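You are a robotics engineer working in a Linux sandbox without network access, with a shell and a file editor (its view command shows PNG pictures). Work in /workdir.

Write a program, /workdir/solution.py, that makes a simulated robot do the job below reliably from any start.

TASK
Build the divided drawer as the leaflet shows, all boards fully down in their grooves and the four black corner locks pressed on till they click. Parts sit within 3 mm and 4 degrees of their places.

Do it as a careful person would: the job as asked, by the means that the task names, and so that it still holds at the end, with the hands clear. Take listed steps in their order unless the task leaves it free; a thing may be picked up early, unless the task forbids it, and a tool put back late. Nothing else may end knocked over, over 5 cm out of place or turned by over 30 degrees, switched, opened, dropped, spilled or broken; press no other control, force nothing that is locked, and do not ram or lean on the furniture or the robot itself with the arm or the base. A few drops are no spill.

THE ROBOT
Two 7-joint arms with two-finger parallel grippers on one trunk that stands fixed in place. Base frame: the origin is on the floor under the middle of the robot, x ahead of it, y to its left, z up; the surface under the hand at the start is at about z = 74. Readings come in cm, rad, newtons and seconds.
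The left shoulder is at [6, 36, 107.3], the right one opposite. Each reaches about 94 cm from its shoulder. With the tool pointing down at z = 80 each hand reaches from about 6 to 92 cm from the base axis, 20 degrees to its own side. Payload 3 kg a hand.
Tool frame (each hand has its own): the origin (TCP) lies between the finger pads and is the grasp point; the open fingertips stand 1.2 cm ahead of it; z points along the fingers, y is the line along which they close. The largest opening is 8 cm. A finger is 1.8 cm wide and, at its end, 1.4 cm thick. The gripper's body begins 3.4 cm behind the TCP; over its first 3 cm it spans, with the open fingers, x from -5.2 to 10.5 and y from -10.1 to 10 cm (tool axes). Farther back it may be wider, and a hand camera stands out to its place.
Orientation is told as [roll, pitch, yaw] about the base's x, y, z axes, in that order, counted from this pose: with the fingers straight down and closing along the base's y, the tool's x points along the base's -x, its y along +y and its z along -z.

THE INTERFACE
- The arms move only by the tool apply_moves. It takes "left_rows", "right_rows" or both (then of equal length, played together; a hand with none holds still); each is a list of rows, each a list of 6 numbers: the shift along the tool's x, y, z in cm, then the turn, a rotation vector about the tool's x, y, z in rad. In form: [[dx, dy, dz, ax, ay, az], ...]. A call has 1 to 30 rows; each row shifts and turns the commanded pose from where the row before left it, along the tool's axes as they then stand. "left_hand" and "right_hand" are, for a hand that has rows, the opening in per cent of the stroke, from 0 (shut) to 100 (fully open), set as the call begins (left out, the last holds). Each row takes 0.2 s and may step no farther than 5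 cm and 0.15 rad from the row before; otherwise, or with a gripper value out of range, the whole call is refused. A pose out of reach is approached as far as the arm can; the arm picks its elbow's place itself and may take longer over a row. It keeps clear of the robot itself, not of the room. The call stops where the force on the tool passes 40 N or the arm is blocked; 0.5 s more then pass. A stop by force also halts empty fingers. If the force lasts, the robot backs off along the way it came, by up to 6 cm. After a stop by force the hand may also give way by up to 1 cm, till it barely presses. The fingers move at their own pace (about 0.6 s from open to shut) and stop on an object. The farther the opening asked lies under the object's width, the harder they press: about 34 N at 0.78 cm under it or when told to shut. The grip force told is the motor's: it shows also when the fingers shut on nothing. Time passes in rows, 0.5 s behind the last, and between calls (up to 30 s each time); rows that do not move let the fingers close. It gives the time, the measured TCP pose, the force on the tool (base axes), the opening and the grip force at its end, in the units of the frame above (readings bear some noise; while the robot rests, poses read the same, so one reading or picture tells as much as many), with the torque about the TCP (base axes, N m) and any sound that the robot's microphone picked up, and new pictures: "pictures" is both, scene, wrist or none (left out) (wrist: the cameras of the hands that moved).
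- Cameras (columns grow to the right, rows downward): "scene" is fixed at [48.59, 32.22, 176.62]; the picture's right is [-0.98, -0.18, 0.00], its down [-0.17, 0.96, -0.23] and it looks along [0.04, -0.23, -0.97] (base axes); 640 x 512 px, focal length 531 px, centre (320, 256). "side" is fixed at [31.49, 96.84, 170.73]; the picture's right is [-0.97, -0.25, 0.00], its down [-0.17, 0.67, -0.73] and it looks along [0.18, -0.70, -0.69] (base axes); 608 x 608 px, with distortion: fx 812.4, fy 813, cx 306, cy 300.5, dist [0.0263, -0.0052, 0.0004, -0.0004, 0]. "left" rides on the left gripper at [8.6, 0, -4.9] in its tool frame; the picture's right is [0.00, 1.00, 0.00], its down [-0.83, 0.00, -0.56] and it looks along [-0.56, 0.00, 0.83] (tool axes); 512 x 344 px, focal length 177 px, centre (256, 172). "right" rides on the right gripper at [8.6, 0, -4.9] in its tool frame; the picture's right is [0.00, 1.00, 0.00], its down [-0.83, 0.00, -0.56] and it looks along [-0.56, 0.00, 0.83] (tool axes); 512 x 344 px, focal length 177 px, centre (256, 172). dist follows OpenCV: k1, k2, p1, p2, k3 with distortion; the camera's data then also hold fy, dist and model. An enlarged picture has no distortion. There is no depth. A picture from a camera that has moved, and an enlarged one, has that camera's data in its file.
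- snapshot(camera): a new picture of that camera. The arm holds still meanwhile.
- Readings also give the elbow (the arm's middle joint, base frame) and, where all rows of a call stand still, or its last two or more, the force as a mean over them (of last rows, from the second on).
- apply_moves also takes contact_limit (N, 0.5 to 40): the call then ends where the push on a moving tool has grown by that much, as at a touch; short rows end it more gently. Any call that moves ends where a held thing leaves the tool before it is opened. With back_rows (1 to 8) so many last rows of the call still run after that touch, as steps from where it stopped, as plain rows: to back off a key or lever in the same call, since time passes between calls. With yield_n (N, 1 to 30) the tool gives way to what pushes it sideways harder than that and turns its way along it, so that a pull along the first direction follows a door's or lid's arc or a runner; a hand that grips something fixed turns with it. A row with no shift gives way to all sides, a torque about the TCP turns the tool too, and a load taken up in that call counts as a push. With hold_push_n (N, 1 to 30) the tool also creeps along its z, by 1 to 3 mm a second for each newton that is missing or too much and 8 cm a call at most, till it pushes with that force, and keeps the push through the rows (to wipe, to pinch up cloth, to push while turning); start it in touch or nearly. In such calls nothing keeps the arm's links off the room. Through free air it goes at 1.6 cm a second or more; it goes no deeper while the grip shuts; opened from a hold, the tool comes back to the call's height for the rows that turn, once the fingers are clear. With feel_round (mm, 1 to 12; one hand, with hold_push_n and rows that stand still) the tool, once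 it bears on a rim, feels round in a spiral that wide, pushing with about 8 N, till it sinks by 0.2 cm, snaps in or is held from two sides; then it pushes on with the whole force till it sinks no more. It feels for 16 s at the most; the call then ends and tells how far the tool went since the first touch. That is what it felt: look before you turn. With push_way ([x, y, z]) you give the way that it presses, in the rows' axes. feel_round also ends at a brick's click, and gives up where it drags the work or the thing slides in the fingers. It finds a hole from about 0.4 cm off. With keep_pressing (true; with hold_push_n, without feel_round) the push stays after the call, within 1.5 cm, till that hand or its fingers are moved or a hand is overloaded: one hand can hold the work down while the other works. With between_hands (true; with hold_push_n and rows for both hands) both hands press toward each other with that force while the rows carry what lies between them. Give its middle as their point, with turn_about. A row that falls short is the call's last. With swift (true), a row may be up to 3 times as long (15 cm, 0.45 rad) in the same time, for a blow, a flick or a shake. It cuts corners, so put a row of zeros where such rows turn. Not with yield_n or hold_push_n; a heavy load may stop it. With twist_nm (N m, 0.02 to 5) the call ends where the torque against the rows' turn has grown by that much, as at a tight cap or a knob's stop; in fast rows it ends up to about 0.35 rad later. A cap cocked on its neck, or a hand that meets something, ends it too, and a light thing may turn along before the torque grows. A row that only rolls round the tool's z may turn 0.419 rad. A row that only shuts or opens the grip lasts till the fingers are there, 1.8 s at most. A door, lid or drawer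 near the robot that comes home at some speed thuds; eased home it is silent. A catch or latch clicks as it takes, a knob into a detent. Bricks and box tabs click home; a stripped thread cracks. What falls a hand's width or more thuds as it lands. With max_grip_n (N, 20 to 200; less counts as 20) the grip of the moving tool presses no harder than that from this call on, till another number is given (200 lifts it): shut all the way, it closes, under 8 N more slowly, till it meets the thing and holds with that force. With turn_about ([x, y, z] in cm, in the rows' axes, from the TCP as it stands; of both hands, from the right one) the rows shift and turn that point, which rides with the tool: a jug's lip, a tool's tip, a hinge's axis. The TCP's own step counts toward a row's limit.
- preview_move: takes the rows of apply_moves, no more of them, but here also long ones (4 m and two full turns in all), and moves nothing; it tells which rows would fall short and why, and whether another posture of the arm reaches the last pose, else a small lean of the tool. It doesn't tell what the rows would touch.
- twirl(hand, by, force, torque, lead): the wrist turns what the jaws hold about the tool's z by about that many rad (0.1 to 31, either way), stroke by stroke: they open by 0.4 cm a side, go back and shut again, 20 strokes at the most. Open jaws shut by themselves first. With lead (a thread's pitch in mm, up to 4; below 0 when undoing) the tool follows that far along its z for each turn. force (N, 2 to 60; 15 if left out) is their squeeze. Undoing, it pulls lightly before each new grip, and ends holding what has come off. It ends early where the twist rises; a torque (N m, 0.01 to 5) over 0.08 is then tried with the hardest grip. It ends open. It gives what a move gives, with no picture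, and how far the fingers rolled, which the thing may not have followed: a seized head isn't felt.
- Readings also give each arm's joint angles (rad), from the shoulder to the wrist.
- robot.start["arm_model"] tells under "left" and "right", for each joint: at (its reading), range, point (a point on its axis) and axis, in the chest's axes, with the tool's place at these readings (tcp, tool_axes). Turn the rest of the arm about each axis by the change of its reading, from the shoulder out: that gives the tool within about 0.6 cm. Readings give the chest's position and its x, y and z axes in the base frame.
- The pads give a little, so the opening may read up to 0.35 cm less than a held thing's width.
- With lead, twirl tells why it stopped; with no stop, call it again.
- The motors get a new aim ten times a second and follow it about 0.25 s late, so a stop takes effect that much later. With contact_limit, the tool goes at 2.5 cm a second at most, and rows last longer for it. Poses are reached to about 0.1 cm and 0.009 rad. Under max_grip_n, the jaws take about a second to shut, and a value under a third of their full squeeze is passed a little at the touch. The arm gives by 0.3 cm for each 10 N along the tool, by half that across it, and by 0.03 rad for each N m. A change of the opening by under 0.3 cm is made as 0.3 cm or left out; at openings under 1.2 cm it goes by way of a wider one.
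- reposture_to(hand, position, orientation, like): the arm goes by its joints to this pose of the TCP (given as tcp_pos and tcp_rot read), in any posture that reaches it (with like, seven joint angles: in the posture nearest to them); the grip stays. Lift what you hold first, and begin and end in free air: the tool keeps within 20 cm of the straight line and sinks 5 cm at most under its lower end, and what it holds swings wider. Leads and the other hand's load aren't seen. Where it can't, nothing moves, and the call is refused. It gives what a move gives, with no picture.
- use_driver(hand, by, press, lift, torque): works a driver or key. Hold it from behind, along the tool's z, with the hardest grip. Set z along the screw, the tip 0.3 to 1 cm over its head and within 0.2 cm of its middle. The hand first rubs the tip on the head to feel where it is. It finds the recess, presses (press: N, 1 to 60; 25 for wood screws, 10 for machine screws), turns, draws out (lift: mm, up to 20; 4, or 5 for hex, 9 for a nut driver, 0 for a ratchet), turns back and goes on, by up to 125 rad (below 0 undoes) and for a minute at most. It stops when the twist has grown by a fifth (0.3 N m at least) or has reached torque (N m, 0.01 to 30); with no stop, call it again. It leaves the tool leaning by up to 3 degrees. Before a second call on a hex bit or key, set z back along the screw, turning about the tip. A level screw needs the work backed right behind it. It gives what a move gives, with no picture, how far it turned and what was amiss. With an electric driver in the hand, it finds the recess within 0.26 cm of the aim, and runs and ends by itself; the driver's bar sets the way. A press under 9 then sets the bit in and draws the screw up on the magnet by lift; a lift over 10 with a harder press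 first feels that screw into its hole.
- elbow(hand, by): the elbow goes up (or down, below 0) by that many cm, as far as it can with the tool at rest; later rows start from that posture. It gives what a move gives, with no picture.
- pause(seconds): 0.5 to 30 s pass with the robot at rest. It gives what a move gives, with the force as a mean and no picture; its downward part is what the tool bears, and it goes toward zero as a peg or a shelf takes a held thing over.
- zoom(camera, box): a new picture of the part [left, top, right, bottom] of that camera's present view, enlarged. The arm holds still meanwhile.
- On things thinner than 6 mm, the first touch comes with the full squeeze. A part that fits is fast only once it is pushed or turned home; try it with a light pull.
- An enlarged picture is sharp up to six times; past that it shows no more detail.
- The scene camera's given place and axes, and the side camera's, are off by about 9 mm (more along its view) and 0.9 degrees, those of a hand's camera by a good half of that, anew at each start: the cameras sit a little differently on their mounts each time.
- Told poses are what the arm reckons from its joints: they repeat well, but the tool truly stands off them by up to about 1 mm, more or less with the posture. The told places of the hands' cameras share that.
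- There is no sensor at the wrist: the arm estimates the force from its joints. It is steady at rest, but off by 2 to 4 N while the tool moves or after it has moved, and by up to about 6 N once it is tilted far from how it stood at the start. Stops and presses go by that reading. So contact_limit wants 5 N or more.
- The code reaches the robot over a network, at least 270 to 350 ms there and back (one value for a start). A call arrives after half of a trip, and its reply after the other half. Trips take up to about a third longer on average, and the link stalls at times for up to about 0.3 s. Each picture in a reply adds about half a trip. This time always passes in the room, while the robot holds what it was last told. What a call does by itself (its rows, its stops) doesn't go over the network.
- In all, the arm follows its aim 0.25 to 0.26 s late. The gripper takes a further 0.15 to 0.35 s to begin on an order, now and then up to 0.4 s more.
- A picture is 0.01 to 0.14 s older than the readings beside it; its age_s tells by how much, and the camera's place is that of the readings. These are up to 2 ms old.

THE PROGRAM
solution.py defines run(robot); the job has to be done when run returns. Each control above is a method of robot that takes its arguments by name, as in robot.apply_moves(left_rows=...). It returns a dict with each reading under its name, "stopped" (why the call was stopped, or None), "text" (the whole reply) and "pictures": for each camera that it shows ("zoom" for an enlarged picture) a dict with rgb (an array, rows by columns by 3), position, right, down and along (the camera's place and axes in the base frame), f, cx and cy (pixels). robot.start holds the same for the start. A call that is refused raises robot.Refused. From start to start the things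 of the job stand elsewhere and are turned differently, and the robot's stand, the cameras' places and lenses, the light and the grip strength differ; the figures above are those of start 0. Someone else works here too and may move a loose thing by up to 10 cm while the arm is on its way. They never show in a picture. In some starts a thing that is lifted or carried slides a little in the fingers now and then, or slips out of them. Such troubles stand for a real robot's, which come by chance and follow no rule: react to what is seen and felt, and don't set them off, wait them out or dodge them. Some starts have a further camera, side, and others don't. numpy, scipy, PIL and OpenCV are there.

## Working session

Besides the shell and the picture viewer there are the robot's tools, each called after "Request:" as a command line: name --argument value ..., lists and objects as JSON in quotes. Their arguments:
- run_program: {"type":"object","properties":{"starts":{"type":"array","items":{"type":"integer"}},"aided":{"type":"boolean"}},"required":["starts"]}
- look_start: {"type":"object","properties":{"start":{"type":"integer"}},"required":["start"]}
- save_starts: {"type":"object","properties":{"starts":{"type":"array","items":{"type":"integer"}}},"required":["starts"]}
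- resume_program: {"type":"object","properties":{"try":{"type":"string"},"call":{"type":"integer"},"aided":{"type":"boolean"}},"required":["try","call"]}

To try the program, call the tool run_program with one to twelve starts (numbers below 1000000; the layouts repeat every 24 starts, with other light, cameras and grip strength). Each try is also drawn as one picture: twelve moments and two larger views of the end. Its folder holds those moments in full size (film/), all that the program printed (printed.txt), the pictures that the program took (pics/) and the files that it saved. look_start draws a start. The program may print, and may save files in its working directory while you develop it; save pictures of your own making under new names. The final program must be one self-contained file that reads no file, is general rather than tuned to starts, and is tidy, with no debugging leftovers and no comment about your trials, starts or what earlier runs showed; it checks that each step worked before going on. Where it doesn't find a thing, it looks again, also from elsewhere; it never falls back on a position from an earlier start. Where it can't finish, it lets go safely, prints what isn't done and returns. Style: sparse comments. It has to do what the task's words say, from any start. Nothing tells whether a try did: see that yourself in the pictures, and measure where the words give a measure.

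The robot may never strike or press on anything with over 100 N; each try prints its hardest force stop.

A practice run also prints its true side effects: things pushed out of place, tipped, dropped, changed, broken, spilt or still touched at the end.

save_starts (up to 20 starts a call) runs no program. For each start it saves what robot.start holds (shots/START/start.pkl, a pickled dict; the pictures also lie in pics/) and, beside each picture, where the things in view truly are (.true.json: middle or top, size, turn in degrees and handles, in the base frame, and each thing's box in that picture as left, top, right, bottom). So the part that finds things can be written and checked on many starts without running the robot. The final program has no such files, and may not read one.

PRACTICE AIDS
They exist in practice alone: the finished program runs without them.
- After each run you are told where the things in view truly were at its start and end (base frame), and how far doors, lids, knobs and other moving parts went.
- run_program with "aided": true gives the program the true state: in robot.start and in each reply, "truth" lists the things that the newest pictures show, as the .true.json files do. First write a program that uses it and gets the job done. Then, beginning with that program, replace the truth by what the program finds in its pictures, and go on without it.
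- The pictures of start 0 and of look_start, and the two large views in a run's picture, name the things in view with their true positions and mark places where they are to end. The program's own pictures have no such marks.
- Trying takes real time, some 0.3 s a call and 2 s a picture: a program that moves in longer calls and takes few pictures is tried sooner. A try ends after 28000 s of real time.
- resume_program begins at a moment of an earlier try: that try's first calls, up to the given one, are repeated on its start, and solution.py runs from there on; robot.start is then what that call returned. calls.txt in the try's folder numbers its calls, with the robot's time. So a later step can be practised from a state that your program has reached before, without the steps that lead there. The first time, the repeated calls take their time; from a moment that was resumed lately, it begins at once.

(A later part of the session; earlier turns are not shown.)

```bash
cd /workdir; ls; ls dev src; wc -l src/*; cat dev/build.sh; cat dev/sink.py; cat dev/hook.py; ls runs | tail -5
```

```text
__pycache__
dev
dump.py
pics
runs
shots
solution.py
src
start0
dev:
build.sh
cal.pkl
drop.py
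e1.py
e2.py
e3.py
e4.py
e5.py
e6.py
ed.py
ends.py
f1.py
f2.py
f3.py
fallback_028.py
final_035.py
final_038.py
g1.py
g2.py
g3.py
g4.py
g5.py
g6.py
g7.py
h1.py
h2.py
h3.py
h4.py
h5.py
h6.py
h7.py
h8.py
hook.py
hook_palm.py
layouts.py
lf.pkl
lg.py
lib0.py
lockoff.py
lockscores.py
mont.py
plan.out
plan.py
reach.py
secondlook.py
show.py
sink.py
sol.py
src_021
src_029
src_031
src_032
src_034
src_038
st.sh
sum.sh
sweep.py
t1.py
t10.py
t11.py
t12.py
t13.py
t14.py
t15.py
t16.py
t17.py
t18.py
t19.py
t2.py
t20.py
t21.py
t22.py
t23.py
t24.py
t25.py
t3.py
t4.py
t5.py
t6.py
t7.py
t8.py
t9.py
t_202.py
tr.py
vt.py
wrap.py

src:
a_geom.py
b_shapes.py
c_vision.py
d_arm.py
e_bench.py
f_boards.py
g_fallen.py
h_locks.py
i_run.py
    96 src/a_geom.py
   186 src/b_shapes.py
   357 src/c_vision.py
   186 src/d_arm.py
   301 src/e_bench.py
   320 src/f_boards.py
   538 src/g_fallen.py
   386 src/h_locks.py
    22 src/i_run.py
  2392 total
#!/bin/bash
cd /workdir; cat src/*.py > dev/sol.py; cp dev/sol.py solution.py; for f in "$@"; do cat dev/$f >> solution.py; done; python3 -m py_compile solution.py && wc -l solution.py

# ======================= boards are made to sink back into their slots between the fingers
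import random
_RND = random.Random(); _SUNK = {}; _GD = []
def take_board(bench, carry):
    arm, stand, (kind, slot), known = carry.arm, carry.stand, carry.board, carry.stand.T
    held = grip_board(bench, carry)
    if held is None and apart(stand.T, known, board_ends(kind)) > 1: return None
    stand.remove(carry.board)
    if held is None: raise Lost(kind, stand.T @ slot)
    arm.load = Load(kind, held, arm.T); T0 = arm.T
    if not _SUNK: _RND.seed(str(bench.robot.start['left_tcp_pos']) + SALT)
    depth = kind.height - carry.hold[2, 3]
    by = _RND.uniform(0.6, depth + 0.6) if _RND.random() < SHARE else 0
    true = held
    if by:
        load, arm.load = arm.load, None
        arm.move(opening=kind.thickness + 0.7); arm.lower(-by, 0.8); arm.move(opening=0); arm.load = load
        true = inv(arm.T) @ T0 @ held
    _SUNK[arm.load] = true; _p('SINK', kind.name, round(by, 2), 'depth', round(depth, 2), 'gap', arm.gap)
    arm.lower(by - 2.5 if by < 2.3 else -0.2, 0.8)
    return arm
_gb = gauge_board
def gauge_board(load, views):
    r = _gb(load, views)
    if load in _SUNK:
        _p('   GAUGE', len(views), 'prior off', round(apart(load.T, _SUNK[load], board_ends(load.kind)), 2), 'result off', round(apart(r, _SUNK[load], board_ends(load.kind)), 2))
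        _GD.append(dict(kind=load.kind.name, prior=load.T, true=_SUNK[load], result=r, call=_CALLS[0], views=[(v.rgb, v.f, v.cx, v.cy, v.T, v.blockers[0].shape.boxes, v.blockers[0].T) for v in views]))
        pickle.dump(_GD, open('gauges.pkl', 'wb'))
    return r
def fit_locks(bench): pass
SALT, SHARE = 'a', 0.7


# ======================= dev hooks
import pickle, time, traceback, functools
from PIL import Image
np.set_printoptions(precision=3, suppress=True, linewidth=200)
_LOG = []; _N = [0]; _B = [None]; _T0 = time.process_time(); _CALLS = [0]
_F = open('trace.txt', 'w')
def _p(*a): print(f'[{_CALLS[0]} {time.process_time()-_T0:.0f}]', *a, file=_F, flush=True)
def _xy(T): return f'({T[0,3]:.2f},{T[1,3]:.2f},{T[2,3]:.2f},{np.degrees(heading(T)):.2f})'
def _draw(view, bodies, k=1):
    im = np.ascontiguousarray(cv2.resize(view.rgb, None, fx=k, fy=k, interpolation=cv2.INTER_CUBIC))
    for m in mark([view], bodies):
        uv = m.place()[0]; s = m.support(max(0.8, view.f / 600))
        for p, w in zip(uv, s):
            cv2.circle(im, (int(round((p[0] + .5) * k * 16 - 8)), int(round((p[1] + .5) * k * 16 - 8))), 16, (0, 255, 0) if w > .4 else (255, 0, 0), -1, cv2.LINE_AA, 4)
    return im
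def _save(tag, views, bodies):
    ims = [_draw(v, bodies) for v in views]; h = max(i.shape[0] for i in ims)
    Image.fromarray(np.hstack([np.pad(i, ((0, h - i.shape[0]), (0, 0), (0, 0))) for i in ims])).save(f'd{_N[0]:03d}_{tag}.jpg', quality=88)
    _p('pic', _N[0], tag); _N[0] += 1
def _wrap(owner, name, after=None, before=None):
    f = owner[name] if isinstance(owner, dict) else getattr(owner, name)
    def g(*a, **k):
        pre = before(*a, **k) if before else None
        r = f(*a, **k)
        if after:
            try: after(r, pre, *a, **k)
            except Exception: traceback.print_exc()
        return r
    if isinstance(owner, dict): owner[name] = g
    else: setattr(owner, name, g)
_G = globals(); _LAST = [None]
class _Rob:
    def __init__(s, r): s.r = r; s.start = r.start; s.Refused = r.Refused
    def __getattr__(s, n):
        def f(**k):
            _CALLS[0] += 1
            try: r = _LAST[0] = getattr(s.r, n)(**k)
            except s.Refused as e: _p('  ! REFUSED', n, e, [a.joints for a in _B[0].arms]); raise
            for c, p in (r.get('pictures') or {}).items():
                _LOG.append(dict(p, cam=k.get('camera', c), call=_CALLS[0], tool={a.side: (a.T.copy(), a.gap, a.lens.T.copy(), a.load and a.load.T.copy()) for a in _B[0].arms},
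                                 stands=[x.T for x in [_B[0].drawer, *_B[0].holders]], slens=_B[0].lens.T.copy(), truth=r.get('truth')))
            h = [l for l in r.get('text', '').splitlines() if l.startswith('heard')]
            if (r.get('stopped') and 'as was asked' not in r['stopped']) or h: _p('  !', n, r.get('stopped'), h, {x: r[x] for x in r if 'wrist_force' in x and x.split('_')[0] + '_rows' in k})
            return r
        return f
_wrap(Bench, '__init__', lambda r, p, s, robot: _B.__setitem__(0, s))
def _held(arm): return []
_wrap(Bench, 'find', lambda r, p, s, st, views=(): _p('find', st.name, _xy(st.T)))
_wrap(Bench, 'find_leaflets', lambda r, p, s, v: (_p('leaflets', [_xy(b.T) for b in s.leaflets]), _save('survey', v[:3], s.things())))
_wrap(Bench, 'ready', lambda r, p, s, arm: r and (_p('ready', arm.side, len(r), round(arm.lens.quality, 2), untwist(arm.lens.T), _xy(s.drawer.T)), _save('cal', r, s.stands())))
def _tr(r, p, s, arm, st, views):
    _p('track', st.name, r, untwist(inv(p) @ st.T), round(agreement(mark(views, [st], _held(arm) + s.stands(st))) / arm.lens.quality, 2)); _save('track', views[:2], s.stands())
_wrap(Bench, 'track', _tr, lambda s, arm, st, views: st.T.copy())
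_AL = [None]
def _miss(s):
    goal, held, L, lst = _AL[0]; e = apply(inv(goal @ held) @ s.T @ held, [(L / 2, 0, 0), (-L / 2, 0, 0)]) - [(L / 2, 0, 0), (-L / 2, 0, 0)]
    lst.append('%d/%d,%d' % tuple(np.rint(100 * np.array([e[0, 0], e[0, 1], e[1, 1]]))))
def _a0(s, goal, held, L, tol): _AL[0] = (goal, held, L, []); _miss(s)
def _a1(r, p, s, *a): _p('align', round(r, 2), ' '.join(_AL[0][3]), 'slack', round(s.slack(s.T), 1)); _AL[0] = None
_wrap(Arm, 'align', _a1, _a0)
def _mv(r, p, s, *a, **k):
    if _AL[0]: _miss(s)
    if k.get('guard') or k.get('step') == 0.15 or k.get('opening') == 0: _p('guarded', len(a) and round(a[-1][2, 3] - p[2, 3], 2), 'went', (s.T[:3, 3] - p[:3, 3]), 'z', s.T[2, 3], 'F', s.force, 'gap', s.gap, 'STOP' if r else '')
_wrap(Arm, 'move', _mv, lambda s, *a, **k: s.T.copy())
0 and _wrap(Arm, 'lower', lambda r, p, s, by, step, guard=None: guard and _p('lower', round(by, 2), 'went', (s.T[:3, 3] - p[:3, 3]), 'z', s.T[2, 3], 'F', s.force, 'gap', s.gap), lambda s, *a, **k: s.T.copy())
def _gb0(b, c): _p('PLAN', c.board[0].name, c.arm.side, c.stand.name, 'slot', c.board[1][:2, 3], 'hold', c.hold[:3, 3], 'tilt', round(float(np.arcsin(c.hold[2, 0])), 2), 'camx', round(c.hold[0, 0]), 'slack', round(c.arm.slack(c.pick), 1), round(c.arm.slack(c.put), 1), 'cost', round(c.cost, 1))
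_wrap(_G, 'grip_board', lambda r, p, b, c: _p('grip', None if r is None else r[:3, 3], 'gap', c.arm.gap), _gb0)
_wrap(_G, 'slide_drawer', lambda r, p, b, pull: _p('slid', pull, untwist(inv(b.drawer.home) @ b.drawer.T)))
def _ib(r, p, b, arm, kind, seat):
    _p('INSPECT', kind.name, 'down')
_LV = [None]
_wrap(Arm, 'look', lambda r, p, s: _LV.__setitem__(0, r))
_wrap(_G, 'inspect_board', _ib)
def _ga(r, p, load, views):
    d = apart(r, load.T, [(13, 0, 0), (-13, 0, 0)]); vs = [from_tool(v) for v in views]; b = [Body(load.kind.shape, r)]
    _p('gauge', len(views), round(d, 2), untwist(inv(load.T) @ r), round(agreement(mark(vs, b)), 2))
    if d > .3: _save('gauge', vs, b)
_wrap(_G, 'gauge_board', _ga)
_wrap(Bench, 'travel', lambda r, p, s, arm, *a, **k: abs(arm.joints[2]) > .6 and _p('joints', arm.side, arm.joints, arm.T[:3, 3]))
_wrap(Arm, 'straighten', lambda r, p, s: abs(p[2]) > 1.2 and _p('STRAIGHTEN', s.side, p, s.joints), lambda s: list(s.joints))
def _fl(r, p, b, views, place, within):
    _p('fit_lock', np.array(place), round(r[0], 2), _xy(r[1].T)); _save('lock', views, [r[1]])
_wrap(_G, 'fit_lock', _fl)
_wrap(_G, 'dark_spots', lambda r, p, b, v: _p('spots', v.camera, r[:10, :2].round(1).tolist()))
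_wrap(_G, 'easiest_fetch', lambda r, p, *a: _p('PLAN lock', *((r.arm.side, _xy(r.lock.T), 'grasp', _xy(r.grasp), 'tilt', round(float(np.arcsin(r.grasp[2, 0])), 2), 'stud', r.stud, _xy(r.put), 'slack', round(r.arm.slack(r.grasp), 1), round(r.arm.slack(r.put), 1), 'cost', round(r.cost, 1)) if r else ('none',))))
_wrap(_G, 'easiest_sweep', lambda r, p, b, pics: _p('RESCUE sweep', [_xy(l.T) for l in b.locks], *((r.arm.side, _hd(r.hold), _xy(r.put), r.stroke.round(1), round(r.cost, 1)) if r else ['NONE'])))
_wrap(_G, 'take_lock', lambda r, p, b, arm, *a: _p('take_lock', r, arm.gap))
_wrap(_G, 'press_lock', lambda r, p, b, arm, *a: _p('press_lock', r))
def _gl(r, p, load, views):
    vs = [from_tool(v) for v in views]; _p('gauge_lock', untwist(inv(load.T) @ r)[:3], round(agreement(mark(vs, [Body(LOCK.shape, r)])), 2))
    if r is not load.T: _save('gaugelock', vs, [Body(LOCK.shape, r)])
_wrap(_G, 'gauge_lock', _gl)
def _truth(c, kind):
    seen = {}
    for p in _LOG[-4:]:
        tr = p['truth']; tr = tr['things'] if isinstance(tr, dict) else tr or []
        for t in tr:
            if t['name'].endswith(kind.name): seen[tuple(t['centre'])] = t
    for t in sorted(seen.values(), key=lambda t: np.linalg.norm(np.array(t['centre']) - c))[:1]:
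        _p('   truth', t['name'], t['centre'], 'yaw', t['yaw'], 'tilt', t['tilt'], 'ERR', round(float(np.linalg.norm(np.array(t['centre']) - c)), 2))
_FP = []
def _fp(r, p, views, kind, known, screens, last, guesses, radius):
    c = np.mean(corners(Body(kind.whole, r[1])), 0)
    _p('fallen_pose', len(views), 'score', round(r[0], 1), c.round(1), 'yaw', round(np.degrees(heading(r[1]))), 'tilt', round(np.degrees(np.arccos(r[1][2, 2]))), 'pitch', round(np.degrees(np.arcsin(r[1][2, 0]))), 'last', last[:3, 3].round(1))
    _truth(c, kind); _save('fallen', views[-4:], [Body(kind.whole, r[1])])
    _FP.append(dict(views=[(v.rgb, v.f, v.cx, v.cy, v.T, [(b.shape.boxes, b.T) for b in v.blockers]) for v in views], kind=kind.name, known=[(b.shape.edges, b.shape.boxes, b.T) for b in known],
                    screens=[b.T for b in screens], last=last, guesses=guesses, radius=radius, result=r, truth=[p['truth'] for p in _LOG[-4:]], pic=_N[0] - 1))
    pickle.dump(_FP, open('fallen.pkl', 'wb'))
_wrap(_G, 'fallen_pose', _fp)
_wrap(_G, 'knocked', lambda r, p, v, h, part, o: r is not None and _p('KNOCKED', part[0].name, untwist(inv(h.T @ part[1]) @ r)))
def _hd(H): return 'hold %s z %s' % (H[:3, 3].round(1), H[:3, 2].round(2))
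def _state(b): return dict(stands=[(s.T, [(k.name, T) for k, T in s.parts]) for s in [b.drawer, *b.holders]], fallen=[(f.kind.name, f.T) for f in b.fallen], leaflets=[l.T for l in b.leaflets], loads=[a.load and (a.load.kind.name, a.load.T, a.gap) for a in b.arms])
def _er(r, p, b, boards, holds, limit=np.inf):
    if np.isfinite(limit): return
    pickle.dump(dict(_state(b), kind=boards[0].kind.name), open(f'state{_CALLS[0]}.pkl', 'wb'))
    _p('RESCUE', *((r.arm.side, _hd(r.hold), 'tool z', (r.board.T @ r.enter)[:3, 2].round(2), 'lean', r.leave is not r.enter and round(apart(r.leave, r.enter, (0, 0, 0)), 1), 'open', round(r.opening, 1), 'cost', round(r.cost, 1)) if r else ['NONE']))
_wrap(_G, 'easiest_rescue', _er)
_wrap(_G, 'easiest_drag', lambda r, p, *a: _p('RESCUE drag', *((r.arm.side, _xy(r.way[0]), 'press' if r.presses else 'push', (r.way[-1] - r.way[0])[:3, 3].round(1), round(r.cost, 1)) if r else ['NONE'])))
_wrap(_G, 'take_fallen', lambda r, p, b, x: (_p('taken', x.arm.gap, x.arm.force), _save('taken', [x.arm.look()], [Body(x.board.kind.whole, x.arm.T @ x.arm.load.T)])))
def _eh(r, p, b, g, t, seats):
    pickle.dump(dict(_state(b), seats=seats), open(f'state{_CALLS[0]}.pkl', 'wb'))
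    _p('HANDOVER', *((t.side, _hd(r.hold), 'at', _xy(r.T), 'z', r.give[:3, 2].round(2), r.take[:3, 2].round(2), 'cost', round(r.cost, 1)) if r else ['NONE']))
_wrap(_G, 'next_handover', _eh)
def _ho(r, p, b, x):
    _p('handed', x.taker.load is not None, 'gaps', x.giver.gap, x.taker.gap, 'moved', untwist(inv(p[0]) @ p[1].T), 'joints', x.giver.joints, x.taker.joints); _save('hand', [_LV[0]], [Body(p[1].kind.whole, x.give @ p[1].T)])
_wrap(_G, 'hand_over', _ho, lambda b, x: (x.giver.load.T.copy(), x.giver.load))
_wrap(Arm, 'reaches', lambda r, p, s, *a: r or _p('preview fails', _LAST[0].get('text')))
_wrap(Lost, '__init__', lambda r, p, s, kind, T: _p('LOST' if not _DROP.get('now') else 'DROPPED', kind.name, _xy(T), traceback.extract_stack()[-5].name, traceback.extract_stack()[-4].name))
_wrap(Stuck, '__init__', lambda r, p, s, *a: _p('STUCK', _LAST[0].get('text', '')[:300]))
_DROP = {}
_run = run
def run(robot):
    try: _run(_Rob(robot))
    except Exception: traceback.print_exc(file=__import__('sys').stdout)
    pickle.dump(_LOG, open('log.pkl', 'wb'))
    _p('END')
039_start233
039_start234
039_start235
040_start228
041_start228
```

```bash
cd /workdir; cat src/f_boards.py
```

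```text
# ---------------------------------------------------------------- boards

FINGER_ROOM = 1.3
HOVER = STUD_TOP + 0.5


def board_ends(kind):
    return [(kind.length / 2, 0, 0), (-kind.length / 2, 0, 0)]


def board_hold(end, offset, height, tilt):
    """The tool in a board's frame. The offset counts from the board's middle toward the camera."""
    return planar(0, 0, 0, end) @ tool_pose((-offset, 0, height), 0, tilt)


def board_holds(kind):
    """The holds with which a board can be seated, as (cost, pose)."""
    tilts, depths = {0.33: 0, 0.45: 0.25, 0.2: 0.4, 0.05: 2.5, -0.2: 5}, {1.5: 0, 1.05: 0.4, 0.6: 1.0}
    return [(1.2 * rank + tilts[tilt] + depths[depth], board_hold(end, offset, kind.height - depth, tilt))
            for end in (0, np.pi) for rank, offset in enumerate(kind.holds) for tilt in tilts for depth in depths]


def cramp(arm, T, opening, bodies):
    """A cost for little room round the fingers and the hand."""
    beside = clearance(apply(T, fingers(opening).skin()), bodies)
    above = arm.room(T, PALM.skin(), bodies) if beside > -0.3 else 0
    return 8 * max(0, 0.2 - beside) + 8 * max(0, 0.45 - above) if above > 0.1 else np.inf


def seating(bench, arm, kind, put):
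    """What it costs to let a board go with the tool at this pose."""
    cost = arm.strain(put, raised(put, 8))
    if np.isfinite(cost):
        cost += cramp(arm, put, kind.thickness + FINGER_ROOM, bench.stands() + bench.leaflets)
    return cost


class Carry:
    """A way to bring a board from a stand to a pose."""

    def __init__(self, arm, stand, board, hold, goal, cost):
        self.arm, self.stand, self.board, self.hold, self.opening = arm, stand, board, hold, None
        self.pick, self.put = stand.T @ board[1] @ hold, goal @ hold
        self.cost = (cost + arm.strain(self.pick, raised(self.pick, 8)) + arm.strain(self.put, raised(self.put, 8))
                     + 0.5 * arm.parked + (not arm.lens.quality) + 0.01 * apart(self.pick, self.put, (0, 0, 0))
                     + 0.1 * abs(arm.yaw(self.pick) - arm.yaw(self.put)))

    def weigh_room(self, bench):
        """Adds to the cost where the hand has little room, and chooses the fingers' opening."""
        kind = self.board[0]
        rest = bench.things(self.stand) + [Body(self.stand.without(self.board), self.stand.T)]
        cost, self.opening = min((cramp(self.arm, self.pick, opening, rest) + extra, opening)
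                                 for opening, extra in ((kind.thickness + FINGER_ROOM, 0), (kind.thickness + 0.7, 0.3)))
        self.cost += cost + cramp(self.arm, self.put, kind.thickness + FINGER_ROOM, rest)
        skin = np.r_[PALM.skin(), apply(inv(self.hold), kind.shape.skin())]
        if np.isfinite(self.cost) and bench.route(self.arm, self.pick, self.put, skin)[0] < 0.1:
            self.cost = np.inf


def cheapest(bench, plans, limit=np.inf):
    """The plan that costs least, and less than the limit, once the room for it has been weighed, or None."""
    best = None
    for plan in sorted(plans, key=lambda p: p.cost):
        if plan.cost >= limit:
            break
        plan.weigh_room(bench)
        if plan.cost < limit:
            best, limit = plan, plan.cost
    return best


def easiest_carry(bench, sources, goals):
    """The best way for one of the (stand, board) pairs to one of the goals, or None."""
    return cheapest(bench, (Carry(arm, stand, board, hold, goal, cost) for arm in bench.arms for stand, board in sources
                            for goal in goals for cost, hold in board_holds(board[0])))


def grip_board(bench, carry):
    """Shuts the fingers on a board, if it stands where known. Returns its pose in the tool frame, or None."""
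    arm, stand, (kind, slot) = carry.arm, carry.stand, carry.board
    bench.ready(arm)
    bench.travel(arm, raised(stand.T @ slot @ carry.hold, 7), carry.opening)
    views = [arm.look()]
    if not bench.track(arm, stand, views):
        return None
    body = Body(kind.shape, stand.level() @ slot, [0.3, 0.1, 0.05, 0.001, 0.001, 0.005])
    if fit(views, [body], [Body(stand.without(carry.board), stand.T)]) < 0.4 * arm.lens.quality:
        return None
    pick = body.T @ carry.hold
    arm.move(raised(pick, 3.0), step=2.0)
    arm.align(raised(pick, 3.0), np.eye(4), 16, (0.15, 0.1))
    if not arm.lower(arm.T[2, 3] - pick[2, 3], 0.5, guard=9):
        arm.move(opening=0)
        if abs(arm.gap - kind.thickness + 0.05) < 0.25:
            held = apply(inv(arm.T), body.T[:3, 3])
            return pose(inv(carry.hold)[:3, :3], held * (1, 0, 1))
        arm.release(carry.opening)
    arm.lower(-6, 2.0)
    return None


def slide_drawer(bench, pull):
    """Slides the drawer by its front till it stands that far forward of its first place."""
    drawer, front = bench.drawer, bench.drawer.parts[0]
    for _ in range(5):
        shift = planar(-pull - apply(inv(drawer.home), drawer.T[:3, 3])[0], 0)
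        if abs(shift[0, 3]) < 1:
            return
        carry = easiest_carry(bench, [(drawer, front)], [drawer.T @ shift @ front[1]])
        if carry is None:
            break
        if grip_board(bench, carry) is not None:
            arm, before = carry.arm, carry.arm.T
            arm.move(shifted(before, drawer.level()[:3, :3] @ shift[:3, 3]), step=0.4, guard=25)
            arm.release(FRONT.thickness + FINGER_ROOM)
            drawer.T = shifted(drawer.T, (arm.T - before)[:3, 3] * (1, 1, 0))
            arm.lower(-7, 1.5)
            bench.track(arm, drawer, [arm.look()])
            return
    raise Trouble("the drawer can't be slid along")


def with_room(bench, plan, easy):
    """Plans a step; if it costs more than easy, tries whether it goes better with the drawer slid a little."""
    drawer, best = bench.drawer, plan()
    if best is not None and best.cost < easy or not drawer.parts:
        return best
    here, least, chosen = drawer.T, np.inf if best is None else best.cost - 2, None
    for pull in (0.0, 2.0, 3.0, 4.0, -2.0, -3.3, -4.2):
        shift = -pull - apply(inv(drawer.home), here[:3, 3])[0]
        drawer.T = here @ planar(shift, 0)
        if abs(shift) > 1 and clearance(apply(drawer.T, drawer.shape.skin()), bench.things(drawer)) > 0.1:
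            after = plan()
            if after is not None and after.cost + 0.2 * abs(pull) < least:
                least, chosen = after.cost + 0.2 * abs(pull), pull
    drawer.T = here
    if chosen is None:
        return best
    slide_drawer(bench, chosen)
    return plan()


def board_guesses(views, shape, known):
    """Fits a held board in several ways, about its point of grip. Yields (merit, pose)."""
    way = abs(np.diff(shape.edges, axis=1)[:, 0])
    sides, ends = (Shape(shape.edges[keep], shape.boxes)
                   for keep in (way[:, 0] > 1, (way[:, 0] < 1) & (way[:, 1] > 0.1)))

    def merit(T):
        on_sides, on_ends = (np.concatenate([m.support(within) for m in mark(views, [Body(part, T)])] + [np.zeros(0)])
                             for part, within in ((sides, 0.4), (ends, 0.8)))
        return on_sides.sum() / (len(on_sides) + 10) + 0.5 * (on_ends - 0.4).sum() / (len(on_ends) + 4)

    steady = Body(shape, known, [0.15, 0.1, 0.05, 0.003, 0.004, 0.005])
    fit(views, [steady], reach=(0.2, 0.15, 0.1, 0.06, 0.05, 0.04))
    yield merit(steady.T) + 0.08, steady.T
    for pitch, drop in ((0, 0), (0.15, 0), (-0.15, 0), (0, 0.8)):
        line = Body(sides, known @ twist([0, 0, -drop, 0, pitch, 0]), [0.001, 0.1, 0.3, 0.003, 0.2, 0.005])
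        fit(views, [line], reach=(0.25, 0.2, 0.12, 0.08, 0.05, 0.04))
        for guess in [line.T] + search(views, ends, [line.T], (span(2.5, 0.05), [0], [0]), 0.08, 2):
            body = Body(shape, guess, [0.3, 0.1, 0.1, 0.003, 0.05, 0.005])
            fit(views, [body], reach=(0.1, 0.06, 0.05, 0.04))
            yield merit(body.T) - 0.03 * np.linalg.norm(body.T[:3, 3] - known[:3, 3]), body.T


def gauge_board(load, views):
    """Measures how a board sits in the fingers. Returns its pose in the tool frame."""
    views, shapes = [from_tool(view) for view in views], [load.kind.shape]
    eye = apply(inv(load.T), views[0].T[:3, 3])[1]
    if abs(eye) > load.kind.thickness / 2:  # a face shows, so its foot may make the outline
        edges = shapes[0].edges.copy()
        edges[(abs(edges[:, 1, 0] - edges[:, 0, 0]) > 1) & (edges[:, 0, 1] * eye > 0), :, 2] = 0.15
        shapes.append(Shape(edges, shapes[0].boxes))
    grip = planar(*apply(inv(load.T), (0, 0, 0.3)))
    found = [guess for shape in shapes for guess in board_guesses(views, shape.at(inv(grip)), load.T @ grip)]
    return max(found, key=lambda f: f[0])[1] @ inv(grip)


def close_views(arm):
    kind = arm.load.kind
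    top = apply(arm.load.T, [(x, 0, kind.height) for x in span(kind.length / 2 + 1.2, 0.4)])
    return arm.look_closely(apply(arm.T, top[top[:, 0] > 1.5]), 2.5)


def way_in(kind, low):
    """A board's poses from over the rim to well inside its grooves, against its seat (z from the table)."""
    if kind is FRONT:  # the dovetails guide it from outside only
        return [planar(0, 0.13, HOVER), planar(0, 0.13, RIM - 1.1)], planar(0, 0.04)
    corner = planar(low * kind.length / 2, 0)
    slanted = corner @ twist([0, 0, 0, 0, low * 0.05, 0]) @ inv(corner)
    # The low end enters first and goes to the back of its groove, which leaves all the play to the other end.
    way = [planar(-0.15 * low, 0, z) @ slanted for z in (HOVER, RIM - 0.7, RIM - 0.7)]
    way += [planar(0.12 * low, 0, RIM - 0.7) @ slanted] * 2
    return way + [planar(0.12 * low, 0, RIM - 0.8), planar(0, 0, RIM - 1.2)], np.eye(4)


def measure_hold(bench, arm, in_doubt):
    """Measures how the board sits in the fingers; in doubt, against other backgrounds too. Returns the pictures."""
    load, views = arm.load, close_views(arm)
    held = gauge_board(load, views)
    if in_doubt or apart(held, load.T, board_ends(load.kind)) > 0.3:
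        above = raised(arm.T, 5)
        for side in (-1, 1):
            arm.move(above, bench.aside(arm, above, (6 * side, 3 * side)), step=2.0)
            views += close_views(arm)
        held = gauge_board(load, views)
    load.T = held
    return views


def lift_board(bench, arm):
    """Raises the held board over all parts and checks its hold before it is carried. Tells whether it has slid."""
    load = arm.load
    arm.lower(min(0, apply(arm.T, arm.skin())[:, 2].min() - bench.cruise()), 3.0)
    slid = apart(gauge_board(load, close_views(arm)), load.T, board_ends(load.kind)) > 0.6
    if slid:
        measure_hold(bench, arm, True)
    return slid


def tipped(arm):
    """Measures the held board anew. Returns by what angle its end at +x has risen in the fingers."""
    before, arm.load.T = arm.load.T, gauge_board(arm.load, close_views(arm))
    return (inv(before) @ arm.load.T)[2, 0]


def insert_board(bench, arm, seat, in_doubt):
    """Lowers the held board into its grooves and lets it go."""
    drawer, kind = bench.drawer, arm.load.kind
    ends, bias, caught = board_ends(kind), 0.0, 0

    def heights():
        return apply(arm.T @ arm.load.T, ends)[:, 2] - drawer.T[2, 3]

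    for _ in range(6):
        bench.travel(arm, drawer.T @ levelled(seat, HOVER) @ inv(arm.load.T))
        if not bench.track(arm, drawer, measure_hold(bench, arm, in_doubt)):
            continue
        place, hold = drawer.level() @ levelled(seat, 0) @ planar(bias, 0), inv(arm.load.T)
        if apart(arm.T @ arm.load.T, raised(place, HOVER), ends) > 1.0:
            bench.travel(arm, raised(place, HOVER) @ hold)
        low = caught or max((-1, 1), key=lambda end: arm.slack(place @ way_in(kind, end)[0][0] @ hold))
        way, inside = way_in(kind, low)
        arm.align(place @ way[0] @ hold, arm.load.T, kind.length, (0.04 if kind is FRONT else 0.06, 0.08))
        stopped = arm.move(*(place @ T @ hold for T in way[1:]), step=0.3, guard=7)
        slip = tipped(arm)
        if not stopped and abs(slip) < 0.035:
            arm.move(*(raised(place @ inside @ hold, z) for z in (RIM - 2.1, seat[2, 3] - 0.6)), step=0.25, guard=9)
            if heights().max() > seat[2, 3] + 0.4:
                slip = tipped(arm)
            if heights().max() < RIM - 2:
                arm.lower(-0.1, 0.2)
                arm.release(kind.thickness + FINGER_ROOM)
                return
        if abs(slip) > 0.02 and kind is not FRONT:
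            caught = np.sign(slip)
            bias = np.clip(bias - 0.1 * caught, -0.3, 0.3)
        arm.lower(heights().min() - HOVER - 0.5, 1.0)
        in_doubt = True
    raise Stuck(f"the {kind.name} doesn't go into its grooves")


def is_down(kind, T):
    """Tells whether a board with this pose against its seat is fully down in its grooves."""
    off = apply(T, [(x, 0, z) for x, _, _ in board_ends(kind) for z in (0, kind.height)]) - [
        (x, 0, z) for x, _, _ in board_ends(kind) for z in (0, kind.height)]
    return abs(off).max() < 0.55


def inspect_board(bench, arm, kind, seat):
    """Looks from the side whether a board that was let go in its grooves is fully down."""
    drawer, above = bench.drawer, raised(arm.T, 7)
    arm.move(above, bench.aside(arm, above, (-11, 11, -7, 7)), step=2.0)
    views = [arm.look()]
    drawer.T = home_in(views, drawer.shape, drawer.T, [Body(kind.shape, drawer.T @ seat)], within=0.3)[1]
    frames = [drawer.T @ raised(seat, 2.8) @ twist([0, 0, 0, 0, a, 0]) for a in span(0.3, 0.02)]
    grid, found = (span(0.45, 0.15), [0], span(2.7, 0.15)), []
    for guess in [drawer.T @ seat] + search(views, kind.shape, frames, grid, 0.15, 3):
        body = Body(kind.shape, guess, [0.1, 0.04, 0.2, 0.005, 0.015, 0.003])
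        score = fit(views, [body], [drawer], reach=(0.2, 0.15, 0.1, 0.06))
        down = is_down(kind, inv(drawer.T @ seat) @ body.T)
        found.append((score + 0.12 * down, down))
    score, down = max(found)
    if score < 0.45 * arm.lens.quality or not down:
        raise Lost(kind, drawer.T @ seat)


def take_board(bench, carry):
    """Draws a board out of its stand. Returns the arm that holds it, or None if the stand has moved."""
    arm, stand, (kind, slot), known = carry.arm, carry.stand, carry.board, carry.stand.T
    held = grip_board(bench, carry)
    if held is None and apart(stand.T, known, board_ends(kind)) > 1:
        return None
    stand.remove(carry.board)
    if held is None:
        raise Lost(kind, stand.T @ slot)
    arm.load = Load(kind, held, arm.T)
    arm.lower(-RIM if stand is bench.drawer else -2.5, 0.8)
    return arm


def fetch_board(bench, kind, seats):
    sources = [(holder, board) for holder in bench.holders for board in holder.parts if board[0] is kind]
    carry = with_room(bench, lambda: easiest_carry(bench, sources, [bench.drawer.T @ T for T in seats]), 6)
    if carry is None:
        raise Trouble(f"no hand can bring the {kind.name} to its place")
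    return take_board(bench, carry)


def put_back(bench, arm):
    """Brings what a hand holds to where it was taken, and lets it go on touching. Returns its pose."""
    load = arm.load
    bench.travel(arm, raised(load.origin, 3))
    arm.lower(20, 0.4, guard=7)
    arm.release(min(arm.gap + FINGER_ROOM, Arm.STROKE))
    T = arm.T @ load.T
    arm.lower(-7, 1.5)
    return T
```

```bash
cd /workdir; cat src/g_fallen.py | sed -n 440,540p; diff <(cat dev/src_038/*.py) <(cat src/*.py); cat dev/st.sh; cat dev/sum.sh
```

```text
            later = copy.copy(taker)
            later.load, later.gap = Load(kind, inv(plan.hold), None), plan.width
            if not back or easiest_handover(bench, later, giver, back):
                return plan
            spare = spare or plan
    return spare


def hand_over(bench, plan):
    """Passes the board to the other hand, if it sits in the fingers as known."""
    giver, taker, load = plan.giver, plan.taker, plan.giver.load
    bench.travel(giver, plan.give)
    bench.wake(taker)
    ready = plan.take @ planar(0, 0, -6)
    way = bench.route(taker, taker.T, ready @ planar(0, 0, -4), taker.skin(plan.opening))[1]
    if not taker.reaches(*way, plan.take) or taker.move(*way, ready, opening=plan.opening):
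        taker.shunned.append(plan.take)
        return
    views, found = [taker.look()], []
    frames = [giver.T @ twist([0, 0, 0, 0, angle, 0]) @ load.T for angle in span(0.6, 0.02)]
    for guess in [giver.T @ load.T] + search(views, load.kind.whole, frames, ([0], [0], [0]), 0.3, 2):
        body = Body(load.kind.whole, guess, [0.3, 0.2, 0.2, 0.06, 0.03, 0.03])
        score = fit(views, [body], giver.bodies(giver.T))
        found.append((score - 0.02 * apart(guess, plan.T, board_ends(load.kind)), body.T))
    score, T = max(found, key=lambda f: f[0])
    if score > 0.4 * taker.lens.quality:
        load.T = inv(giver.T) @ T
    take = giver.T @ load.T @ plan.hold
    if apart(take, plan.take, (0, 0, 0)) > 2:
        return
    stopped = taker.move(take @ planar(0, 0, -3), take, step=0.6, guard=8)
    if not stopped:
        taker.move(opening=0)
    giver.move()
    if stopped or not -0.45 < taker.gap - plan.width < 0.6:
        taker.release(plan.opening)
        taker.move(ready, step=1.5)
        taker.shunned.append(plan.take)
        return
    taker.load = Load(load.kind, inv(plan.hold), taker.T)
    giver.release(min(giver.gap + 2.5, Arm.STROKE))
    giver.move(giver.T @ planar(0, 0, -10), step=2.0)


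def fetch_fallen(bench, kind, seats):
    """Takes up a fallen board and passes it on till a hand can seat it. Returns that hand."""
    with_room(bench, lambda: min((hold for arm in bench.arms for hold in seating_holds(bench, arm, kind, seats)),
                                 key=lambda hold: hold.cost, default=None), 5)
    boards = [board for board in bench.fallen if board.kind is kind]
    holds = {arm: [*seating_holds(bench, arm, kind, seats), *any_holds(kind)] for arm in bench.arms}
    rescue = easiest_rescue(bench, boards, holds)
    if rescue is None or rescue.cost > 16:
        drag = easiest_drag(bench, boards, holds, rescue.cost - 2 if rescue else np.inf)
        if drag is not None:
            drag_board(bench, drag)
    if rescue is None:
        raise Trouble(f"no hand can take up the fallen {kind.name}")
    take_fallen(bench, rescue)
    for _ in range(6):
        giver, taker = sorted(bench.arms, key=lambda arm: arm.load is None)
        hold = inv(giver.load.T)
        if (any(apart(hold, usual, np.eye(3) * 3) < 0.75 for _, usual in board_holds(kind))
                and any(np.isfinite(seating(bench, giver, kind, bench.drawer.T @ seat @ hold)) for seat in seats)):
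            return giver
        plan = next_handover(bench, giver, taker, seats)
        if plan is None:
            break
        hand_over(bench, plan)
    raise Trouble(f"the fallen {kind.name} can't be turned upright")


def build(bench, kind, seat, fetch=fetch_board):
    """Seats a board, and sees to it wherever it may fall."""
    drawer, seats = bench.drawer, [seat, seat @ planar(0, 0, 0, np.pi)][:1 + kind.reversible]
    lost = None
    for _ in range(12):
        try:
            if lost is not None:
                T, lost = seek_board(bench, kind, lost, seats), None
                if any(is_down(kind, inv(drawer.T @ place) @ T) for place in seats):
                    return drawer.add(kind, seat)
                bench.fallen.append(Fallen(kind, T))
            fallen = any(board.kind is kind for board in bench.fallen)
            arm = (fetch_fallen if fallen else fetch)(bench, kind, seats)
            if arm is not None:
                slid = lift_board(bench, arm)
                place = min(seats, key=lambda T: seating(bench, arm, kind, drawer.T @ T @ inv(arm.load.T)))
                insert_board(bench, arm, place, fallen or slid)
                inspect_board(bench, arm, kind, place)
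                return drawer.add(kind, seat)
        except Lost as loss:
            lost = loss.T
        except Stuck:
            for arm in bench.arms:
                if arm.load:
                    lost = put_back(bench, arm)
    raise Trouble(f"the {kind.name} doesn't get fully down")


1323,1324c1323,1324
< def measure_both(bench, arm, in_doubt):
<     """Measures the held board and the drawer under it. Tells whether the drawer stood where known."""
---
> def measure_hold(bench, arm, in_doubt):
>     """Measures how the board sits in the fingers; in doubt, against other backgrounds too. Returns the pictures."""
1334c1334,1344
<     return bench.track(arm, bench.drawer, views)
---
>     return views
> 
> 
> def lift_board(bench, arm):
>     """Raises the held board over all parts and checks its hold before it is carried. Tells whether it has slid."""
>     load = arm.load
>     arm.lower(min(0, apply(arm.T, arm.skin())[:, 2].min() - bench.cruise()), 3.0)
>     slid = apart(gauge_board(load, close_views(arm)), load.T, board_ends(load.kind)) > 0.6
>     if slid:
>         measure_hold(bench, arm, True)
>     return slid
1353c1363
<         if not measure_both(bench, arm, in_doubt):
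---
>         if not bench.track(arm, drawer, measure_hold(bench, arm, in_doubt)):
1960a1971
>                 slid = lift_board(bench, arm)
1962c1973
<                 insert_board(bench, arm, place, fallen)
---
>                 insert_board(bench, arm, place, fallen or slid)
#!/bin/bash
# one line per run, and unusual lines
for d in "$@"; do t=$d/trace.txt; echo "== $d boards_tries=$(grep -c 'gauge 6' $t) stops=$(grep -c 'STOP' $t) $(tail -1 $t) $(cat $d/printed.txt | head -3)"
grep -E "LOST|STUCK|KNOCKED|RESCUE|HANDOVER|STRAIGHTEN|REFUSED|  ! |press_lock False|take_lock False|track [a-z]+ False|grip None" $t | grep -v "None \['heard: snap'\]" | sed -E 's/^\[([0-9]+) [0-9]+\]/\1/; s/ +/ /g; s/joints.*//' | cut -c1-170
awk '/ gauge [0-9]/{ if ($5>0.3) print "   ",$0}' $t; done
#!/bin/bash
# key lines of traces
for d in "$@"; do echo "== $d"; grep -E "drop at|DROPPED|LOST|STUCK|fallen_pose|truth|KNOCKED|RESCUE|taken |HANDOVER|handed|preview|INSPECT|STRAIGHTEN|  ! |pic [0-9]+ fallen|press_lock|take_lock" $d/trace.txt | grep -v "drop at" | sed -E 's/^\[([0-9]+) [0-9]+\]/\1/; s/ +/ /g; s/joints.*//' | cut -c1-190; done
```

Request:
run_program --starts '[141,142,143,144]' --aided true

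```text
start 141: the program ran to its end; ended at 669 s after 317 calls; force stops 0; side effects: none; picture: runs/042_start141/film.png
truly, at the start (base frame, cm): drawer front middle [67.3, 31.1, 77.6], turned 179.0 degrees; drawer back middle [67.2, 25.4, 77.2], turned 179.0 degrees; long divider middle [67.1, 21.7, 76.8], turned -1.0 degrees; long divider middle [67.1, 18.3, 76.8], turned -1.0 degrees; long divider middle [63.3, -20.3, 76.8], turned 4.0 degrees; short divider middle [63.6, -23.8, 76.8], turned 4.0 degrees; short divider middle [63.8, -27.3, 76.8], turned 4.0 degrees; short divider middle [64.0, -30.8, 76.8], turned 4.0 degrees; corner lock middle [48.0, -25.7, 74.6], turned 168.0 degrees; corner lock middle [80.0, -32.5, 74.6], turned 147.0 degrees; corner lock middle [80.9, -24.8, 74.6], turned -136.0 degrees; corner lock middle [52.1, -37.2, 74.6], turned -124.0 degrees; narrow board holder middle [63.7, -25.6, 74.9], turned -86.0 degrees; wide board holder middle [67.2, 24.2, 74.9], turned -91.0 degrees; blue valve middle [78.0, -43.5, 76.7], turned -90.0 degrees; blue valve middle [78.0, -49.5, 76.7], turned -90.0 degrees
truly, at the end (base frame, cm): drawer front middle [54.5, -1.5, 77.1], turned -90.0 degrees; drawer back middle [79.4, -1.5, 77.5], turned -90.0 degrees; long divider middle [67.6, -1.5, 77.1], turned 90.0 degrees; long divider middle [62.0, -1.5, 77.1], turned -90.0 degrees; long divider middle [73.2, -1.5, 77.1], turned -90.0 degrees; short divider middle [67.5, 5.1, 77.1], turned 0.0 degrees; short divider middle [67.7, -8.1, 77.1], turned 0.0 degrees; short divider middle [67.6, -1.5, 77.1], turned 0.0 degrees; corner lock middle [48.0, -25.7, 74.6], turned 168.0 degrees; corner lock middle [80.0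, -32.5, 74.6], turned 147.0 degrees; corner lock middle [80.9, -24.8, 74.6], turned -136.0 degrees; corner lock middle [52.1, -37.2, 74.6], turned -124.0 degrees
truly, parts that move: jack crank turns from 0 (shut) to 5400 (open) degrees: -0 at the start, -0 to -0 on the way, -0 at the end

start 142: the program ran to its end; ended at 764 s after 374 calls; force stops 0; side effects: none; picture: runs/042_start142/film.png
truly, at the start (base frame, cm): drawer front middle [71.5, 24.8, 77.6], turned 180.0 degrees; drawer back middle [71.5, 19.1, 77.2], turned 180.0 degrees; long divider middle [71.4, 15.4, 76.8], turned 0.0 degrees; long divider middle [71.4, 12.0, 76.8], turned 0.0 degrees; long divider middle [75.7, -25.5, 76.8], turned -6.0 degrees; short divider middle [75.3, -28.9, 76.8], turned -6.0 degrees; short divider middle [75.0, -32.4, 76.8], turned -6.0 degrees; short divider middle [74.7, -35.9, 76.8], turned -6.0 degrees; corner lock middle [56.9, -36.4, 74.6], turned -136.0 degrees; corner lock middle [54.3, -15.4, 74.6], turned 75.0 degrees; corner lock middle [75.8, -41.9, 74.6], turned -84.0 degrees; corner lock middle [92.1, -39.5, 74.6], turned 165.0 degrees; narrow board holder middle [75.2, -30.7, 74.9], turned -96.0 degrees; wide board holder middle [71.4, 17.9, 74.9], turned -90.0 degrees; drawer base middle [73.2, -6.4, 77.4], turned -90.0 degrees
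truly, at the end (base frame, cm): drawer front middle [59.3, -6.4, 77.1], turned -90.0 degrees; drawer back middle [84.2, -6.3, 77.5], turned -90.0 degrees; long divider middle [77.9, -6.3, 77.1], turned 90.0 degrees; long divider middle [72.3, -6.3, 77.1], turned -90.0 degrees; long divider middle [66.7, -6.3, 77.1], turned 90.0 degrees; short divider middle [72.3, -12.9, 77.1], turned 0.0 degrees; short divider middle [72.3, -6.3, 77.1], turned 0.0 degrees; short divider middle [72.3, 0.3, 77.1], turned 0.0 degrees; corner lock middle [56.9, -36.4, 74.6], turned -136.0 degrees; corner lock middle [54.3, -15.4, 74.6], turned 75.0 degrees; corner lock middle [75.8, -41.9, 74.6], turned -84.0 degrees; corner lock middle [92.1, -39.5, 74.6], turned 165.0 degrees
truly, parts that move: jack crank turns from 0 (shut) to 5400 (open) degrees: -0 at the start, -0 to -0 on the way, -0 at the end

start 143: the program ran to its end; ended at 775 s after 363 calls; force stops 0; side effects: none; picture: runs/042_start143/film.png
truly, at the start (base frame, cm): drawer front middle [71.0, 30.7, 77.6], turned -180.0 degrees; drawer back middle [71.1, 25.1, 77.2], turned -180.0 degrees; long divider middle [71.1, 21.4, 76.8], turned 0.0 degrees; long divider middle [71.2, 18.0, 76.8], turned 0.0 degrees; long divider middle [66.5, -21.4, 76.8], turned 0.0 degrees; short divider middle [66.5, -24.9, 76.8], turned 0.0 degrees; short divider middle [66.5, -28.4, 76.8], turned 0.0 degrees; short divider middle [66.5, -31.9, 76.8], turned 0.0 degrees; corner lock middle [51.2, -6.1, 74.6], turned 108.0 degrees; corner lock middle [50.2, -30.8, 74.6], turned -165.0 degrees; corner lock middle [69.6, -36.9, 74.6], turned -54.0 degrees; corner lock middle [86.2, -17.1, 74.6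], turned -50.0 degrees; narrow board holder middle [66.5, -26.7, 74.9], turned -90.0 degrees; blue valve middle [78.0, -43.5, 76.7], turned -90.0 degrees; wide board holder middle [71.1, 23.9, 74.9], turned -90.0 degrees; blue valve middle [78.0, -49.5, 76.7], turned -90.0 degrees
truly, at the end (base frame, cm): drawer front middle [54.5, -1.3, 77.1], turned -90.0 degrees; drawer back middle [79.6, -1.2, 77.5], turned -90.0 degrees; long divider middle [67.8, -1.2, 77.1], turned -90.0 degrees; long divider middle [62.2, -1.3, 77.1], turned -90.0 degrees; long divider middle [73.4, -1.2, 77.1], turned -90.0 degrees; short divider middle [67.8, 5.4, 77.1], turned 0.0 degrees; short divider middle [67.8, -7.8, 77.1], turned 0.0 degrees; short divider middle [67.8, -1.3, 77.1], turned 0.0 degrees; corner lock middle [51.2, -6.1, 74.6], turned 108.0 degrees; corner lock middle [50.2, -30.8, 74.6], turned -165.0 degrees; corner lock middle [69.6, -36.9, 74.6], turned -54.0 degrees; corner lock middle [86.2, -17.1, 74.6], turned -50.0 degrees
truly, parts that move: jack table slides from 0 (shut) to 300 (open) mm: -0 at the start, -0 to -0 on the way, -0 at the end; jack crank turns from 0 (shut) to 5400 (open) degrees: -0 at the start, -0 to -0 on the way, -0 at the end

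start 144: the program ran to its end; ended at 562 s after 286 calls; force stops 0; side effects: none; picture: runs/042_start144/film.png
truly, at the start (base frame, cm): drawer front middle [51.5, 36.0, 77.6], turned 180.0 degrees; drawer back middle [51.5, 30.4, 77.2], turned 180.0 degrees; long divider middle [51.5, 26.7, 76.8], turned 0.0 degrees; long divider middle [51.5, 23.3, 76.8], turned 0.0 degrees; long divider middle [51.3, -15.5, 76.8], turned 6.0 degrees; short divider middle [51.7, -19.0, 76.8], turned 6.0 degrees; short divider middle [52.0, -22.5, 76.8], turned 6.0 degrees; short divider middle [52.4, -25.9, 76.8], turned 6.0 degrees; corner lock middle [35.9, -21.5, 74.6], turned 112.0 degrees; corner lock middle [69.2, -13.1, 74.6], turned 16.0 degrees; corner lock middle [60.4, -32.3, 74.6], turned -37.0 degrees; corner lock middle [71.3, -28.9, 74.6], turned -132.0 degrees; wide board holder middle [51.5, 29.2, 74.9], turned -90.0 degrees; narrow board holder middle [51.9, -20.7, 74.9], turned -84.0 degrees; blue valve middle [63.0, -38.5, 76.7], turned -90.0 degrees; red valve middle [71.0, -38.5, 76.7], turned -90.0 degrees
truly, at the end (base frame, cm): drawer front middle [39.5, 3.4, 77.1], turned -90.0 degrees; drawer back middle [64.4, 3.4, 77.5], turned -90.0 degrees; long divider middle [52.5, 3.4, 77.1], turned 90.0 degrees; long divider middle [46.9, 3.4, 77.1], turned -90.0 degrees; long divider middle [58.1, 3.4, 77.1], turned 90.0 degrees; short divider middle [52.6, 10.0, 77.1], turned 0.0 degrees; short divider middle [52.5, -3.2, 77.1], turned 0.0 degrees; short divider middle [52.5, 3.4, 77.1], turned 0.0 degrees; corner lock middle [35.9, -21.5, 74.6], turned 112.0 degrees; corner lock middle [69.2, -13.1, 74.6], turned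 16.0 degrees; corner lock middle [60.4, -32.3, 74.6], turned -37.0 degrees; corner lock middle [71.3, -28.9, 74.6], turned -132.0 degrees
truly, parts that move: jack crank turns from 0 (shut) to 5400 (open) degrees: -0 at the start, -0 to -0 on the way, -0 at the end
```

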